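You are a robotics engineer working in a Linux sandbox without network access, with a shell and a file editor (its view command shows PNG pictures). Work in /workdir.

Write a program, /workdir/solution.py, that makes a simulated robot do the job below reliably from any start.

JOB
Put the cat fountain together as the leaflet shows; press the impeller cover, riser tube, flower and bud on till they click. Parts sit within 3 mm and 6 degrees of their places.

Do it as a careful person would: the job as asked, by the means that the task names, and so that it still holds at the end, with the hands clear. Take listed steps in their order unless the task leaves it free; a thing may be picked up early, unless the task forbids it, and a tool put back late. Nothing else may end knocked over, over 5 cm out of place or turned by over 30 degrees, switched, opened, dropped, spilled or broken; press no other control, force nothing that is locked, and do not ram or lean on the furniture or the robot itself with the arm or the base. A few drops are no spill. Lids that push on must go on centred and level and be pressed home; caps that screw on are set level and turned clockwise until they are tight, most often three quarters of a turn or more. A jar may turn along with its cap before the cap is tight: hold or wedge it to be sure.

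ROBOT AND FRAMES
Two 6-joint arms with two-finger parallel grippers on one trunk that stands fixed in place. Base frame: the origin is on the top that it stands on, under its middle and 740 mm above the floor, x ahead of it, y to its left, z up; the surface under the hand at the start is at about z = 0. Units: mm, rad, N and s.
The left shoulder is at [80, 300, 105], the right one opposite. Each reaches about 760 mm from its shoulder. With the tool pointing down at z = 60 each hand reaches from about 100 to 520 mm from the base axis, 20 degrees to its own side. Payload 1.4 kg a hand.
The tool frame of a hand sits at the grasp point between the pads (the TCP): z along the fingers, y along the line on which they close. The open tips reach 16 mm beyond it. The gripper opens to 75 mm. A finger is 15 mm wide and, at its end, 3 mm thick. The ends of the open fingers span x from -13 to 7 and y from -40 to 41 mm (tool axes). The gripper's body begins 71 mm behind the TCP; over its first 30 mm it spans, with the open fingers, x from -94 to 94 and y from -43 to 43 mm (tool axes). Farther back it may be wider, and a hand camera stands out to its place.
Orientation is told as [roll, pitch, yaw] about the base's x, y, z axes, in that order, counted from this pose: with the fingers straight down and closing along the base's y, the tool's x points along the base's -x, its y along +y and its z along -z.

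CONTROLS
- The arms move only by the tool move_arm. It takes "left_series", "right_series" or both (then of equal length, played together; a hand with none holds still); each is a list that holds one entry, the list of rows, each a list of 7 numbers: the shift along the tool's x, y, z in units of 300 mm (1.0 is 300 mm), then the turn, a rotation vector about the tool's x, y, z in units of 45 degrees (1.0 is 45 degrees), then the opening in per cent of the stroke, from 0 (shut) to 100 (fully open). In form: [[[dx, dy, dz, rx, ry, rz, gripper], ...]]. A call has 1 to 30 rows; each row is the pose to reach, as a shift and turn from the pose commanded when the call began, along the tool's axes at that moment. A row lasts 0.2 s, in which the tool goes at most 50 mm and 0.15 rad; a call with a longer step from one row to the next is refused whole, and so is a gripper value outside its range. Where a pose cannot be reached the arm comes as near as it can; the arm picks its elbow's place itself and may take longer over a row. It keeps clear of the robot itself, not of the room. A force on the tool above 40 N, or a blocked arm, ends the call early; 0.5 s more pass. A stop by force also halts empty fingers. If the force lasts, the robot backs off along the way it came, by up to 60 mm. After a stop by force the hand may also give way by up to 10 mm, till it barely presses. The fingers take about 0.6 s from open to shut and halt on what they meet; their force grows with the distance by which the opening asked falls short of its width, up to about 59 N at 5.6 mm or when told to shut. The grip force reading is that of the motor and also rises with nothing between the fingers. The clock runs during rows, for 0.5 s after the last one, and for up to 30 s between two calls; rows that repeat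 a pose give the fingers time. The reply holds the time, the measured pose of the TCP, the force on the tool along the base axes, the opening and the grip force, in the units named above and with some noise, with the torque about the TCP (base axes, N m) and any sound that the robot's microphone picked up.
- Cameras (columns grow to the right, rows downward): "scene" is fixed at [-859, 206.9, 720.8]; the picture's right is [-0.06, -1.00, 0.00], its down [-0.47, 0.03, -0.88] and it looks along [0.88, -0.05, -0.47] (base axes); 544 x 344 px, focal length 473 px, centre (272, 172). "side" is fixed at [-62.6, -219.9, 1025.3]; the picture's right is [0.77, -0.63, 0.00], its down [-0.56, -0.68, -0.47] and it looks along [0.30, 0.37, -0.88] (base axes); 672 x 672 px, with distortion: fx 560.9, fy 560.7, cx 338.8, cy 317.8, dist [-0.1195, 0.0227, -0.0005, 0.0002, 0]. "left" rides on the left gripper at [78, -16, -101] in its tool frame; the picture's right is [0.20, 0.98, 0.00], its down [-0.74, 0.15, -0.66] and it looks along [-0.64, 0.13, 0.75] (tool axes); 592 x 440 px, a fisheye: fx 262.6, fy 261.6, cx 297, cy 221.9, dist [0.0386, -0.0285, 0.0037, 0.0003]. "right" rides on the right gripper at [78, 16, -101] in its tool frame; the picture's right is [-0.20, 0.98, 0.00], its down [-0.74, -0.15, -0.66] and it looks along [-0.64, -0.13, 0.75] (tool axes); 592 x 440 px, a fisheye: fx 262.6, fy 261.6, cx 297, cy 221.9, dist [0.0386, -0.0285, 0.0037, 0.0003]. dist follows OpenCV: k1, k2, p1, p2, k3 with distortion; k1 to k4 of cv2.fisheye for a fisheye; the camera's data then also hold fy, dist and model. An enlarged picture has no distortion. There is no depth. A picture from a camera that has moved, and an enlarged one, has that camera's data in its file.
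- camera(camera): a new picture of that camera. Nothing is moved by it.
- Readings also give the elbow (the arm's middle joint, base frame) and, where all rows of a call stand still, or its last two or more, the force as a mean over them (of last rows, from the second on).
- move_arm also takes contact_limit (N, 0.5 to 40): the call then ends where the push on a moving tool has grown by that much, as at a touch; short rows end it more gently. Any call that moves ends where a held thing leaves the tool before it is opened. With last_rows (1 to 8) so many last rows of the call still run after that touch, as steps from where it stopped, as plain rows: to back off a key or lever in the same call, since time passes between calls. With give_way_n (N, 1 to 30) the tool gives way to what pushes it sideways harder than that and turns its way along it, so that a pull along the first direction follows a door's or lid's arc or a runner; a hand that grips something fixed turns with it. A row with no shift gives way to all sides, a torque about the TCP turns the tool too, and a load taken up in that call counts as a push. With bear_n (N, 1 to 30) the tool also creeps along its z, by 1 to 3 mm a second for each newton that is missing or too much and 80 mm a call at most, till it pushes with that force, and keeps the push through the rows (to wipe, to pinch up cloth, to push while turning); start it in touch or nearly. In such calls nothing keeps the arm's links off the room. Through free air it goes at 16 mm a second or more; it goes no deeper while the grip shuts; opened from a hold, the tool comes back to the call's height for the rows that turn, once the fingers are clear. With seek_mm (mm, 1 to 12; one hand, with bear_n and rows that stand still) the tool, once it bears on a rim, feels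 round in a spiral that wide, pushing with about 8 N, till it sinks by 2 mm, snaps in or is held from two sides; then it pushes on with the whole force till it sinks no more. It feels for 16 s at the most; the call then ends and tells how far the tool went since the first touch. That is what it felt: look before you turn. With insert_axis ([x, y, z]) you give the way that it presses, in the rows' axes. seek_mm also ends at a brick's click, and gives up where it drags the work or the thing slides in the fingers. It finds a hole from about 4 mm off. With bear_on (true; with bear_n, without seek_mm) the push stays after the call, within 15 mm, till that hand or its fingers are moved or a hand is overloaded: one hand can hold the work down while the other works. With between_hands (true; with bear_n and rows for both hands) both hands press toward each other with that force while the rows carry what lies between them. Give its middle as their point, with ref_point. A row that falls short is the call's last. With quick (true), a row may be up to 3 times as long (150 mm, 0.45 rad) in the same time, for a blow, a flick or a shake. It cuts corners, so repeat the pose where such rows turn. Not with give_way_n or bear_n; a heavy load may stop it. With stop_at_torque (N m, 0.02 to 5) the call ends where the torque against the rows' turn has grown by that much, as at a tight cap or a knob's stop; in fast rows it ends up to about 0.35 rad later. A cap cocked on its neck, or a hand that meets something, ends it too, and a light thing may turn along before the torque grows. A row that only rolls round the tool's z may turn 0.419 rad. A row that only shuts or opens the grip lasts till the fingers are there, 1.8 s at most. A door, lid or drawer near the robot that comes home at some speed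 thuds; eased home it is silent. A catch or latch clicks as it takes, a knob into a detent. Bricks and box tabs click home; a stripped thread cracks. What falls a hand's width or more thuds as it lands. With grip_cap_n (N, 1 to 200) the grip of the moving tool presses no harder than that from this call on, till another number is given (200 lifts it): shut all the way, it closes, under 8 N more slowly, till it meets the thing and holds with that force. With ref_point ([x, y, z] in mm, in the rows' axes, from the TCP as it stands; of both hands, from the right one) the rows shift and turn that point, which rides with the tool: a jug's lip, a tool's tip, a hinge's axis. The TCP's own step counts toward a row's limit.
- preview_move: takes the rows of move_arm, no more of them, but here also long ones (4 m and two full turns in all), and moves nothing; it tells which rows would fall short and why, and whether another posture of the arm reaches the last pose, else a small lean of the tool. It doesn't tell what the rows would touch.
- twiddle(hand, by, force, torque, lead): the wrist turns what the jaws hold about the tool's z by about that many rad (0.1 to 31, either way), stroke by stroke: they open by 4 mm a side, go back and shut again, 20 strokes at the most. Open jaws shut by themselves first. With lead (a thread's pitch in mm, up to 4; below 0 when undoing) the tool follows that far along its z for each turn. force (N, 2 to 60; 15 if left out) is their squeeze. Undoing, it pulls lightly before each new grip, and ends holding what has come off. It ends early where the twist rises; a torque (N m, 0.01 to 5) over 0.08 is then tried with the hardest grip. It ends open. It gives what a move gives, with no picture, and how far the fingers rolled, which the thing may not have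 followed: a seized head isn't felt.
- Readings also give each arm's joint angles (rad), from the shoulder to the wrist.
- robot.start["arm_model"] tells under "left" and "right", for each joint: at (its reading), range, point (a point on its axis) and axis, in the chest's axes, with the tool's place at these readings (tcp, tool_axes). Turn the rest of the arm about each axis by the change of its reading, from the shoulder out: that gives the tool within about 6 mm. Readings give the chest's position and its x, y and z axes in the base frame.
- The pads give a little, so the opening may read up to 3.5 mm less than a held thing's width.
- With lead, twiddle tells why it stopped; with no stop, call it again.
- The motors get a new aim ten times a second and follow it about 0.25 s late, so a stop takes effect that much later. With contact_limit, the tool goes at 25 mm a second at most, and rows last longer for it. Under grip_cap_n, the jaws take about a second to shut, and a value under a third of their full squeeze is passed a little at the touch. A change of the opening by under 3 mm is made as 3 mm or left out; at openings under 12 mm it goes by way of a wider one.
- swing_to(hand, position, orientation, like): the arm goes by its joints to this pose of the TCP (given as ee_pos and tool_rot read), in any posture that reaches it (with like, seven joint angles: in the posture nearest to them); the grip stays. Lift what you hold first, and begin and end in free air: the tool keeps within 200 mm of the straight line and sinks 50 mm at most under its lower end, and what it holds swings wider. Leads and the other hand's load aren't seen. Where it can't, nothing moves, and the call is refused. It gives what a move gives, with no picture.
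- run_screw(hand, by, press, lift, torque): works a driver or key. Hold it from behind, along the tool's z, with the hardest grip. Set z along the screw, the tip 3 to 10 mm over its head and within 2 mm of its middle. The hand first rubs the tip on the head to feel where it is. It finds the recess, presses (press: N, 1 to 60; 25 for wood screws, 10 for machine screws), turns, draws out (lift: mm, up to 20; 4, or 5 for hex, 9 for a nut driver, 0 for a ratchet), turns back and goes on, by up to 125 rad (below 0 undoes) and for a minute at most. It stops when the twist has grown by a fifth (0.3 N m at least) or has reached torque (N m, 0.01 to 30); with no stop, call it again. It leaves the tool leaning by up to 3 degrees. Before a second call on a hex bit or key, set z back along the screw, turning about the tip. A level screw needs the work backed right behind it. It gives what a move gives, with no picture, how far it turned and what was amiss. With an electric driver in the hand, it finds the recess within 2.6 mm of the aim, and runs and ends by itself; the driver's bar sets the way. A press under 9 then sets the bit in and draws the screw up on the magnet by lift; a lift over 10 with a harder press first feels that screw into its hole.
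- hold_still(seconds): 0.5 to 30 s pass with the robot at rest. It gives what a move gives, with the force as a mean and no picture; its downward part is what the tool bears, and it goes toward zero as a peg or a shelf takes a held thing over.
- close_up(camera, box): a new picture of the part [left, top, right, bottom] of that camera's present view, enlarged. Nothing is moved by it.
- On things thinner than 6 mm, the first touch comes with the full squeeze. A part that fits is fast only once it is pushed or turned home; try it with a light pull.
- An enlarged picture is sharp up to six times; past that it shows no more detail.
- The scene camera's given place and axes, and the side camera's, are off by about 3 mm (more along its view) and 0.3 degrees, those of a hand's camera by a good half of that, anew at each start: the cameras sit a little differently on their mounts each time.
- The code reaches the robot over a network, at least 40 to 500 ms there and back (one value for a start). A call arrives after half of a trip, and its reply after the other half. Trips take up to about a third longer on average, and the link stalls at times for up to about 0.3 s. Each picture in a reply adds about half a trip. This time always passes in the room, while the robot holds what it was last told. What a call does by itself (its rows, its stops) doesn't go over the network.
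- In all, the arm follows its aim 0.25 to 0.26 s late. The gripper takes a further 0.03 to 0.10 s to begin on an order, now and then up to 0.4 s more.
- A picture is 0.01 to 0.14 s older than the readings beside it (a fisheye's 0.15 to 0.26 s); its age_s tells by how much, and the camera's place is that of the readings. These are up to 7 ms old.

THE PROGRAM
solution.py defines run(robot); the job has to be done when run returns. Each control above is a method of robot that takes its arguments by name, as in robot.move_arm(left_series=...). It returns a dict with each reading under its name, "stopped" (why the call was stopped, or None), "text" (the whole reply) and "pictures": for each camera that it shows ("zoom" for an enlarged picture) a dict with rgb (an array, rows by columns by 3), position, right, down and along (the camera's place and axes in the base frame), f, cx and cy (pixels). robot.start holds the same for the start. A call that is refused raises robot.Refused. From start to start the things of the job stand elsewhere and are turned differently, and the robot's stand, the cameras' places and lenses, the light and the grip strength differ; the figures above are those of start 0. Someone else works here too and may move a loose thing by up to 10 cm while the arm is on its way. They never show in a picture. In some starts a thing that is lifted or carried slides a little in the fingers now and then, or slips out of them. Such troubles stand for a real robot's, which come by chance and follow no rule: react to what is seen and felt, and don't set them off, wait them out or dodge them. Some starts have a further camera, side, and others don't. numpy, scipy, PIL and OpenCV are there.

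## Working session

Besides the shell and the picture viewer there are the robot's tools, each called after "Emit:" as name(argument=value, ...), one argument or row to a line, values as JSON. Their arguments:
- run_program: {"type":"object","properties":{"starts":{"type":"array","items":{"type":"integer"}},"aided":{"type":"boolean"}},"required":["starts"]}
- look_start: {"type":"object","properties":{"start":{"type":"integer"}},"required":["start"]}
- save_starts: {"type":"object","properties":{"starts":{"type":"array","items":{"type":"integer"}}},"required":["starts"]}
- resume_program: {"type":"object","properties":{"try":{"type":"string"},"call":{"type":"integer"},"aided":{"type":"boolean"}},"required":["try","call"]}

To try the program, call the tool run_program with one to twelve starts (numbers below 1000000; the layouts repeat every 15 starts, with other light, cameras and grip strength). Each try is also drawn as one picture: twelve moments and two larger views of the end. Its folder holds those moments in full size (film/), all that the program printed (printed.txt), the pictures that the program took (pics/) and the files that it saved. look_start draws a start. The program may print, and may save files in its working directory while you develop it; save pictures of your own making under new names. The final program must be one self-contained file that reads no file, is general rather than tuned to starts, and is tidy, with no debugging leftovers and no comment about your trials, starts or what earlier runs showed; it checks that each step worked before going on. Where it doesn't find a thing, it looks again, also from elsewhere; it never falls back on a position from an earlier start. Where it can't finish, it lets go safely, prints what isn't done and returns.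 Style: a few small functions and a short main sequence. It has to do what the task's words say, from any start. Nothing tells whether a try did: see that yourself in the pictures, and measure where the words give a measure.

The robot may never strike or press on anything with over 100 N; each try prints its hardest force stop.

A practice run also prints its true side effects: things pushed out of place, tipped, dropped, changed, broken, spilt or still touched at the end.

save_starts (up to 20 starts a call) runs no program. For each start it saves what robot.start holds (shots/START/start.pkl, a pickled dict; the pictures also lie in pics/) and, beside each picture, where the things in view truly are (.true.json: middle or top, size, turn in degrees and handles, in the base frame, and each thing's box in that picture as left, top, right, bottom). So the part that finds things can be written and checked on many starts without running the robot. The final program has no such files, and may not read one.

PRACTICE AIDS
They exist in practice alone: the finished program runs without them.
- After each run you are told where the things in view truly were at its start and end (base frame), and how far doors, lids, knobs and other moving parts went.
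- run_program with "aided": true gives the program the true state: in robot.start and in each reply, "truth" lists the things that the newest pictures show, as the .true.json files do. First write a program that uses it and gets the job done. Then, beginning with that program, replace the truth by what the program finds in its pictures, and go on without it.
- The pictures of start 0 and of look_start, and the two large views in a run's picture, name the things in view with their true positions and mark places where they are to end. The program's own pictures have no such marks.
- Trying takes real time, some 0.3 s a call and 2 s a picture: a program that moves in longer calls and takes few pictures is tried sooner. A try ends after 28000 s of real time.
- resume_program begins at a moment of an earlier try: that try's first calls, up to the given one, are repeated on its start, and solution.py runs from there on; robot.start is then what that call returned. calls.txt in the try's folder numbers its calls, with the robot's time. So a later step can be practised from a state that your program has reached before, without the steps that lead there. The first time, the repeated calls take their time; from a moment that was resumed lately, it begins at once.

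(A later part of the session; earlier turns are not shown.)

```bash
cd /workdir; cat exp.txt; cat upto.txt; wc -l src/*; cat build.sh final.sh; cat src/g_act.py
```

```text
{130:'tw',122:'c',101:'c',105:'u',100:'u',107:'tw'}
11 3
   60 src/a_base.py
  364 src/b_arm.py
  157 src/c_parts.py
  136 src/d_see.py
  295 src/e_plan.py
  115 src/f_find.py
  465 src/g_act.py
 1592 total
#!/bin/bash
# joins src/*.py into fountain.py
cd /workdir && cat src/[a-z]_*.py > fountain.py
#!/bin/bash
# fountain.py without its notes -> final.py
cd /workdir && ./build.sh && python - <<'PY'
import re
s=open('fountain.py').read()
s=s[:s.index('\n\ndef note')]
s=re.sub(r'(?m)^ +note\(.*\n','',s)
open('final.py','w').write(s);compile(s,'final','exec')
PY
# ---------------------------------------------------------------- the work

SURE = 0.42                                            # share of its edges that shows where a part truly is
TRIES = 8
SPIRAL = [place(*(0.85 * k ** 0.5 * place(yaw=2.4 * k)[:3, 0]), 0.0015 * k * (-1) ** k) for k in (0, 0, *range(2, 13))]


class Job:
    """The two arms and what they know of the things on the table."""

    def __init__(self, robot):
        self.arms = [Arm(robot, name) for name in ('left', 'right')]
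        self.things = [Part('trunk', place(), TRUNK)] + [Part('foot', arm.foot, FOOT) for arm in self.arms]
        self.basin, self.seated, self.unseated = Part('basin', place()), [], []
        self.lost, self.table, self.sightings = None, None, 0
        for arm, arm.other in (self.arms, self.arms[::-1]):
            arm.swing(arm.q + [0, -0.15, -0.05, 0, 0, 0])
            self.park(arm, [PARK * arm.mirror])

    def loose(self, kind=None):
        return [thing for thing in self.things if thing.kind in LOOKS and kind in (None, thing.kind) and thing not in self.seated]

    def park(self, arm, path=None):
        if abs(arm.q - PARK * arm.mirror).max() > 0.05:
            arm.follow(path or sum(route(arm, arm.hand(arm.links(PARK * arm.mirror)), self.things), []))
        balls = arm.hand_balls(75)
        arm.parked = np.vstack([np.c_[apply(arm.hand(), balls[:, :3]), balls[:, 3]], arm.arm_balls(arm.q)])

    def tour(self, arm):
        """Pictures from all round the table."""
        views, arm.grip = [], 75
        for q in SURVEY:
            arm.follow([q * arm.mirror])
            views.append(arm.look())
        self.park(arm, [PARK * arm.mirror])
        arm.wood = wood_tint(views)
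        return views

    def missing(self, thing, views):
        """Whether the views show the thing's place without it."""
        inside = self.seated if thing is self.basin else []
        twin, others = thing.joined(inside), [other for other in self.things if other not in (thing, *inside)]
        if thing.kind == 'leaflet' or sum(len(edges_in(view, twin, [twin] + others)[0]) for view in views) < 0.1 * len(thing.outline[0]):
            return False
        return fit(twin, views, others, *twin.doubt(3)) < 0.8 * SURE

    def seek(self, kind, chart, angles):
        """Finds a thing of this kind, or None. The basin takes along what is in it."""
        if kind != 'basin':
            return find(Part(kind, place()), chart, self.things, angles)
        whole = find(self.basin.joined(self.seated), chart, [t for t in self.things if t not in self.seated], inside=self.seated)
        if whole:
            self.shift_fountain(whole.pose @ inv(self.basin.pose))
            self.sightings = 0
        return whole and self.basin

    def survey(self):
        """Looks the table over, and finds what is not known yet or no longer where it was."""
        views, first = [view for arm in self.arms if not arm.load for view in self.tour(arm)], self.table is None
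        if first:
            calibrate(self.arms, views)
        chart, loads = Chart(views), [arm.load for arm in self.arms]
        gone = [thing for thing in self.loose() if thing not in loads and self.missing(thing, best_views(thing, views, self.things, 3))]
        doubted = {thing.kind: thing for thing in self.loose() if thing is self.lost and thing not in gone}
        self.things = [thing for thing in self.things if thing not in (self.lost, *gone)]
        self.table, self.lost = chart.spots() if first else self.table, None
        for kind in LOOKS:
            angles = sorted({0, 0 if first else TIPPED.get(kind, 0)})
            for _ in range(1 + (kind == 'filter') - sum(thing.kind == kind for thing in self.things + self.unseated)):
                self.things += filter(None, [self.seek(kind, chart, angles) or doubted.pop(kind, None)])
                note('found', kind, self.things[-1].kind == kind and np.r_[self.things[-1].middle(), lean_of(self.things[-1].pose)])

    def shift_fountain(self, move):
        for part in (self.basin, *self.seated, *self.unseated):
            part.pose = move @ part.pose

    def travel(self, arm, goal):
        """Goes over everything to above the goal, sees that nothing there has been moved, and goes down to it."""
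        self.park(arm.other)
        over, down = route(arm, goal, self.things)
        arm.follow(over)
        view = arm.look()
        for thing in self.loose():
            if thing is not arm.load and norm((thing.pose - goal)[:2, 3]) < thing.radius + 120 and self.missing(thing, [view]):
                self.expect(arm, thing, 4)
        arm.follow(down or [arm.q])

    def locate(self, arm, part, far, lean=0.4, sure=SURE):
        """Measures the part's pose anew, if it shows. What is put together moves as one, and soon its heading is settled."""
        inside = self.seated if part is self.basin else []
        twin, view = part.joined(inside), arm.look(part.middle(), part.radius + 3 * far)
        twin.pose = place(*part.pose[:3, 3], yaw_of(part.pose)) if lean_of(part.pose) < 2 else part.pose
        others = [thing for thing in self.things if thing not in (part, *inside)]
        spin = 1.5 if part in self.seated else 0.02 if part is self.basin and self.sightings >= 3 else None
        share = fit(twin, [view], others, *twin.doubt(far, lean, spin), SEARCHES)
        if share < sure or part in self.seated and norm(twin.middle() - part.middle()) > far + 1.5:
            return False
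        if part in (self.basin, *self.seated):
            self.shift_fountain(twin.pose @ inv(part.pose) if part is self.basin else pose(twin.middle() - part.middle()))
        part.pose, self.sightings = twin.pose, self.sightings + (part is self.basin)
        return True

    def expect(self, arm, part, far):
        """Measures the part's pose anew; it has to be about where it was."""
        if not self.locate(arm, part, far):
            self.lost = self.basin if part in self.seated else part
            if part in self.seated:
                self.check_pump(arm)
            raise Trouble('the %s is not where it was' % part.kind)

    def check_pump(self, arm):
        """If the pump shows lifted out of its frame, it counts as a loose part again, with all that is on it."""
        pump, others = self.seated[0], [thing for thing in self.things if thing not in self.seated]
        whole = pump.joined(self.seated[1:]).at(pump.pose @ place(z=6))
        share = fit(whole, [arm.look(whole.middle(), whole.radius + 25)], others, (5, 5, 3, 6, 5, 5), whole.pose, SEARCHES[:1] * 8)
        if share > 0.6 and (whole.pose - pump.pose)[2, 3] > 3:
            self.things, self.unseated, self.seated, self.lost = others + [whole], self.seated, [], None

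    def drag(self, arm, part):
        """Pinches a far part, draws it nearer and lets it go."""
        way, pull = plan_drag(arm, part, self.things) or (None, None)
        if not way:
            raise Trouble('there is no way to draw the %s nearer' % part.kind)
        note('way', lean_of(way[0][0]), pull)
        planned, (first, arm.grip), (last, wide) = part.middle(), way[0], way[-1]
        self.travel(arm, hover(arm, pose(20 * unit(pull)) @ first, 15))
        for k, (hand, opening) in enumerate(way[:-1]):
            if k < 2:
                self.expect(arm, part, 4 - 2 * k)
            if opening != arm.grip:
                arm.fingers(opening)
            goal = pose(part.middle() - planned) @ hand
            arm.follow(arm.line(goal, 1.5))
            if part.kind != 'sleeve' and (k < 2 or part.kind != 'flower'):
                arm.nudge(goal, -16 * UP, 1)
            note('entry', (arm.hand() - goal)[:3, 3])
        arm.fingers(0, grip_cap_n=min(HOLDS[part.kind][0].force + 3, 20))
        note('pinched', arm.opening)
        part.pose = pose(pull) @ part.pose
        first, last = pose(part.middle() - planned) @ [first, last]
        arm.follow(arm.lines([pose(6 * unit(pull) + 12 * UP) @ goal, place(z=9) @ last, last], 4))
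        note('dragged', arm.opening, (arm.hand() - last)[:3, 3])
        arm.fingers(wide)
        arm.follow(arm.lines([last, first, pose(18 * unit(pull) + 2 * UP) @ first], 3))
        self.expect(arm, part, 8)

    def put_aside(self, part):
        every = all_grasps(self.arms, part)
        ways = options(every, part, part.pose, 30, self.things)
        if not ways:
            raise Trouble('no hand reaches the %s' % part.kind)
        _, k = cheapest(every, ways, ways, 1)
        self.pick(part, every[k], ways[k][1])
        self.unload()

    def draw_in(self, due):
        """Draws all far parts nearer, before the growing fountain stands in the way. A part that hinders this is put aside."""
        parts = sorted((thing for thing in self.loose() if thing.kind in HOLDS), key=lambda thing: remoteness(self.arms, thing))
        for part in [part for part in parts if too_far(self.arms, part, self.things, part is due)]:
            beside = [other for other in parts if 0 < norm(other.middle() - part.middle()) < 230 + other.radius]
            for obstacle, arm in itertools.product([None, *beside], self.arms):
                if plan_drag(arm, part, [thing for thing in self.things if thing is not obstacle]):
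                    note('== drag', part.kind, arm.name, obstacle and obstacle.kind)
                    if obstacle:
                        self.put_aside(obstacle)
                    self.drag(arm, part)
                    break

    def pick(self, part, grasp, hand):
        arm, planned = grasp.arm, part.pose

        def goal():
            return (part.pose if part.kind in TURNS else unspun(part.pose, planned)) @ inv(planned) @ hand

        arm.grip = gap(grasp)
        self.travel(arm, hover(arm, hand, max(part.top() + 30 - hand[2, 3], 35)))
        self.expect(arm, part, 4)
        arm.follow(arm.line(place(z=2) @ goal(), 6))
        self.locate(arm, part, 1.5)
        arm.nudge(goal(), -8 * UP, 0.8)
        note('at', twist(inv(goal()) @ arm.hand())[:3])
        self.take(part, grasp)

    def take(self, part, grasp):
        """Shuts the fingers on the part and lifts it."""
        arm = grasp.arm
        arm.fingers(0, grip_cap_n=grasp.force)
        note('gripped', arm.opening)
        if not 0.6 * grasp.width < arm.opening < grasp.width + 6:
            raise Trouble('the fingers did not get hold of the %s' % part.kind)
        arm.load, arm.grasp, arm.held = part, grasp, gripped(inv(arm.hand()) @ part.pose, grasp)
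        arm.follow(arm.line(hover(arm, arm.hand(), 30), 6))

    def check_load(self, arm):
        """Measures how the part lies in the fingers, if it shows."""
        part = arm.load
        view = arm.look(part.middle(), part.radius + 8)
        if part.kind == 'sleeve':
            jaws = arm.hand() @ place(y=arm.held[1, 3])
            view.pose = jaws @ np.diag([1, arm.grasp.width / (arm.opening + 0.8), 1, 1]) @ inv(jaws) @ view.pose
        fits = []
        for spread, handicap in ((1.5, 1, 1.5, 0.5, 2.5, 2), 0), ((3, 1, 3, 1, 6, 7), 0.1 if part.kind == 'sleeve' else 0.06):
            twin, others = part.at(part.pose), [thing for thing in self.things if thing is not part]
            fits.append((fit(twin, [view], others, spread, arm.hand() @ place(z=-8), SEARCHES) - handicap, twin.pose))
        share, T = max(fits, key=lambda found: found[0])
        note('held', twist(inv(arm.hand()) @ T @ inv(arm.held)) * [1, 1, 1, 57, 57, 57])
        if share > SURE:
            part.pose, arm.held = T, inv(arm.hand()) @ T
        return share > SURE

    def let_go(self, arm, opening):
        arm.rest()
        arm.load = None
        arm.fingers(opening)

    def rise(self, arm, level):
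        arm.follow(column(arm, arm.hand(), arm.hand_balls(arm.grip), level + 15) or [arm.q])

    def sink(self, arm, goal, force, enough=-2.5):
        """Lowers the hand till the load meets something or is low enough. Returns how far above the goal it then is."""
        for _ in range(30):
            before = (arm.hand() - goal)[2, 3]
            if before < enough:
                break
            arm.follow(arm.line(place(z=max(before - 6, enough - 2)) @ goal, 1.6), force)
            note('  sink', (arm.hand() - goal)[:3, 3], np.array(arm.reply[arm.name + '_ft_force']), arm.clicked or '')
            if before - (arm.hand() - goal)[2, 3] < 0.8:
                break
        return (arm.hand() - goal)[2, 3]

    def set_down(self, arm, spot):
        part, hand = arm.load, best_turn(arm.grasp, arm.load, spot, 30, self.things)[1]
        if hand is None:
            raise Trouble('there is no room to put the %s down' % part.kind)
        self.travel(arm, hover(arm, hand, 30))
        self.check_load(arm)
        spot = unspun(spot, hand @ arm.held)
        if lean_of(inv(hand) @ arm.holding(spot)) < 12 and arm.solve(arm.holding(place(z=4) @ spot)) is not None:
            hand = arm.holding(spot)
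        arm.follow(arm.line(place(z=4) @ hand, 6))
        self.sink(arm, hand, 0.5)
        self.let_go(arm, gap(arm.grasp))
        self.rise(arm, part.top())
        part.pose = spot if lean_of(spot) > 25 else place(*part.pose[:2, 3], 0, yaw_of(part.pose))

    def cross(self, arm, goal, host):
        """Brings the load from the lookout to above the goal, high enough to pass over its host."""
        high = hover(arm, goal, 28)
        for _ in range(5):
            if leeway(arm, arm.hand(), high, host) > 8:
                return arm.follow(arm.line(high, 8))
            arm.follow(arm.line(hover(arm, arm.hand(), 10), 4))
        raise Trouble('the %s hangs too low to pass over the %s' % (arm.load.kind, host.kind))

    def slide(self, arm, seat, height):
        """Levels the load and brings it to this height over its seat. Where it binds, it is rocked on its way."""
        for size in (0, 0.03, 0.045, 0.06):
            start = (arm.load.pose - seat)[2, 3]
            rocks = [pose((start + s * (height - start)) * UP, size * np.sin(np.pi * s) * place(yaw=19 * s)[:3, 0])
                     for s in np.linspace(0, 1, 28 if size else 2)]
            arm.follow(arm.lines([arm.holding(seat @ rock) for rock in rocks], 5 if size else 2))
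            note('  slide', size, start, (arm.load.pose - seat)[:3, 3], lean_of(arm.load.pose))
            if abs((arm.load.pose - seat)[2, 3] - height) < 4:
                return
        raise Trouble('the %s binds' % arm.load.kind)

    def thread(self, arm, mouth, depth):
        """Brings the load past a rim that it meets at this pose, trying one offset after the other. Returns how it went aside."""
        part, bias = arm.load, np.zeros(3)
        twisted = 0.006 if part.kind in TURNS else 0.1
        for offset in SPIRAL:
            aside = pose(bias) @ mouth @ offset @ inv(mouth)
            goal, tip = arm.holding(aside @ mouth), arm.held[:3, 3]
            arm.nudge(goal, tip, 0.3, twisted, 3)
            for size in (0, 5, 9):
                before = (arm.hand() - goal)[2, 3] if size else -1
                arm.stir(goal, tip, size, twisted)
                note('  dip', offset[:2, 3], size, (part.pose - mouth)[:3, 3], lean_of(part.pose), np.array(arm.reply[arm.name + '_ft_force']))
                if (arm.hand() - goal)[2, 3] < before - 0.7 and self.sink(arm, goal, 2, -depth) < -depth:
                    return aside
            self.check_load(arm)
            if lean_of(arm.grasp.pose @ arm.held) > 16:
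                break
            bias, height = misjudged(arm, mouth) / 2, (part.pose - mouth)[2, 3]
            if height < -depth:
                return aside
            arm.follow(arm.line(arm.holding(place(z=max(height, 0) + 5) @ mouth), 2))
        raise Trouble('the %s does not go into its place' % part.kind)

    def slip_on(self, arm, mouth):
        """The sleeve fits only once it has sprung back. It feels for the mouth, and then the fingers let it go by degrees."""
        arm.nudge(arm.holding(mouth), arm.held[:3, 3], 0.6, spare=3)
        self.sink(arm, arm.holding(mouth), 0.5)
        self.check_load(arm)
        note('  touch', (arm.load.pose - mouth)[:3, 3], lean_of(arm.load.pose))
        goal, tip = arm.holding(pose(0.8 * misjudged(arm, mouth)) @ mouth), arm.held[:3, 3]
        arm.follow(arm.line(place(z=3) @ goal, 1.5))
        arm.nudge(goal, tip, 0.25, spare=1)
        note('  over', (arm.load.pose - mouth)[:3, 3], lean_of(arm.load.pose))
        for opening, sizes in (46, (0, 3)), (49.5, (6,)):
            self.let_go(arm, opening)
            for size in sizes:
                with contextlib.suppress(Trouble):
                    arm.stir(goal, tip, size, force=0)

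    def press(self, arm, goal):
        """Presses ever harder till the part clicks."""
        for force in (14, 21, 27, 32):
            if not arm.clicked:
                with contextlib.suppress(Trouble):
                    arm.follow(arm.line(place(z=(arm.hand() - goal)[2, 3] - 2) @ goal, 1.5), force)
                    note('  press', force, twist(inv(goal) @ arm.hand()) * [1, 1, 1, 57, 57, 57], np.array(arm.reply[arm.name + '_ft_force']), arm.clicked or '')
        if not arm.clicked:
            raise Trouble('there was no click')

    def work_in(self, arm, step, host, seat):
        """Brings the load past each of its gates and home. seat gives its pose for a height."""
        arm.clicked = False
        for gate in step.gates:
            self.slide(arm, seat(0), gate + 4)
            self.check_load(arm)
            if host.kind != 'tube':
                self.locate(arm, host, 0.7)
            if step.kind == 'sleeve':
                return self.slip_on(arm, seat(gate))
            aside = self.thread(arm, seat(gate), min(5, 0.6 * gate))
        self.sink(arm, arm.holding(aside @ seat(0)), 2)
        if step.clicks:
            self.press(arm, arm.holding(aside @ seat(0)))

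    def insert(self, arm, step, host):
        part = arm.load
        hand = best_turn(arm.grasp, part, host.pose @ pose(step.seat), step.gates[0] + 16, self.things)[1]
        if hand is None:
            raise Trouble('the %s arm does not reach the place of the %s' % (arm.name, part.kind))
        yaw = yaw_of(inv(host.pose) @ hand @ arm.held)

        def seat(height):
            return host.pose @ place(z=height) @ place(*step.seat, np.pi * round(yaw / np.pi) if part.kind in TURNS else yaw)

        entry = arm.holding(seat(step.gates[0]))
        self.travel(arm, lookout(arm, entry, host, self.things) if host.kind == 'tube' else hover(arm, entry, 40))
        if not self.check_load(arm) or lean_of(arm.grasp.pose @ arm.held) > 9:
            raise Trouble('the %s has shifted in the fingers' % part.kind)
        self.expect(arm, host, 2.5 if host is not self.basin and self.locate(arm, self.basin, 4) else 4)
        if host.kind == 'tube':
            self.cross(arm, arm.holding(seat(step.gates[0])), host)
        arm.follow(arm.line(hover(arm, arm.holding(seat(step.gates[0])), 16), 12))
        try:
            self.work_in(arm, step, host, seat)
        except Trouble:
            if arm.load:
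                self.slide(arm, seat(0), step.gates[0] + 8)
            raise
        self.let_go(arm, gap(arm.grasp))
        released = arm.hand()
        if not self.sits(arm, part, seat(0)) and not step.clicks:
            self.take_back(arm, part, released)
            raise Trouble('the %s did not sit in its place' % part.kind)
        part.pose = seat(0) if part.kind in TURNS else unspun(seat(0), part.pose)
        fitted, self.unseated = self.unseated or [part], []
        self.things, self.seated = [thing for thing in self.things if thing is not part] + fitted, self.seated + fitted

    def sits(self, arm, part, seat):
        """Whether the part shows at its seat, before or after the hand has risen from it."""
        part.pose = seat if part.kind in TURNS else unspun(seat, part.pose)
        found = self.locate(arm, part, 2, 1.5, 0.53)
        self.rise(arm, max(part.top(), self.basin.top()))
        found = found or self.locate(arm, part, 2, 1.5, 0.53)
        off = inv(seat) @ part.pose
        note('off', twist(off) * [1, 1, 1, 57, 57, 57])
        return found and norm(off[:3, 3]) < 4 and lean_of(off) < 4 and (part.kind not in TURNS or abs(yaw_of(off)) < 0.07)

    def take_back(self, arm, part, hand):
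        """Grips the part again where it was let go; a sleeve that has tipped lies wider and lower."""
        if part.kind == 'sleeve':
            arm.grip, hand = 75, place(z=-5) @ hand
        arm.follow(arm.line(hand, 5))
        arm.nudge(hand, -8 * UP, 0.8)
        part.pose = arm.hand() @ arm.held
        self.take(part, arm.grasp)

    def fit_next(self):
        """Does the next step of the leaflet."""
        step = STEPS[len(self.seated)]
        part = min(self.loose(step.kind), key=lambda thing: remoteness(self.arms, thing), default=None)
        host = next(thing for thing in (self.basin, *self.seated) if thing.kind == step.host)
        if not part or self.basin not in self.things:
            raise Trouble('the %s is not to be seen' % ('basin' if part else step.kind))
        self.draw_in(part)
        if host.kind == 'tube':
            host.pose = unspun(host.pose, self.basin.pose)
        for _ in range(6):
            self.lost = part
            if lean_of(part.pose) > 25:
                grasp, hand, stop = plan_righting(self.arms, part, self.things, self.table)
            else:
                grasp, hand, stop = plan_carry(self.arms, part, host.pose @ pose(step.seat), step.gates[0] + 24, self.things, self.table)
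            note('==', part.kind, grasp.arm.name, lean_of(grasp.pose), stop is not None and stop[:2, 3])
            self.pick(part, grasp, hand)
            self.lost = None
            if stop is None:
                return self.insert(grasp.arm, step, host)
            self.set_down(grasp.arm, stop)
        raise Trouble('the %s does not come within reach of its place' % part.kind)

    def retreat(self):
        """Draws the hands back."""
        for arm in self.arms:
            if not arm.load and not arm.grip:
                arm.fingers(min(arm.opening + 18, 75))
            arm.failures.append(arm.hand())
            self.park(arm)
            arm.swing(arm.q)

    def unload(self):
        """Puts down what is still held, well away from where the basin was if that is not to be seen."""
        table = self.table[norm(self.table - self.basin.middle(), axis=1) > 270 * (self.basin not in self.things)]
        for arm in self.arms:
            for spot in free_spots(arm.load, self.things, table, np.array([300, 100 * arm.side, 0])) if arm.load else ():
                if best_turn(arm.grasp, arm.load, spot, 30, self.things)[0] < 15:
                    return self.set_down(arm, spot)


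def unspun(T, like):
    """The pose turned about its own z till it is most like the other."""
    return T @ place(yaw=-yaw_of(inv(like) @ T))


def gripped(held, grasp):
    """Where a part comes to lie in the hand as the fingers centre it."""
    held = pose(turn=np.arcsin(held[1, 2]) * unit(np.cross([0, 1, 0], held[:3, 2]))) @ held
    held[1, 3] = inv(grasp.pose)[1, 3]
    return held


def misjudged(arm, mouth):
    """How far along its line of sight the camera has misplaced the load, given that this rests on the mouth."""
    ray = (arm.load.pose - arm.hand() @ arm.mount)[:3, 3]
    return ray / ray[2] * np.clip((arm.load.pose - mouth)[2, 3], -2, 2)


def attempt(robot, *actions):
    """Whether the actions all went through."""
    try:
        for action in actions:
            action()
    except (Trouble, robot.Refused, ValueError) as trouble:
        print('Setback:', trouble)
        return False
    return True


def run(robot):
    job = Job(robot)
    afresh = job.retreat, job.survey, job.unload, job.fit_next
    while len(job.seated) < len(STEPS):
        if not (job.seated and attempt(robot, job.fit_next) or any(attempt(robot, *afresh) for _ in range(TRIES))):
            print('Not in place:', ', '.join(step.kind for step in STEPS[len(job.seated):]))
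            break
    any(attempt(robot, job.unload, job.retreat) for _ in range(TRIES))


def note(*words):
    pass
```

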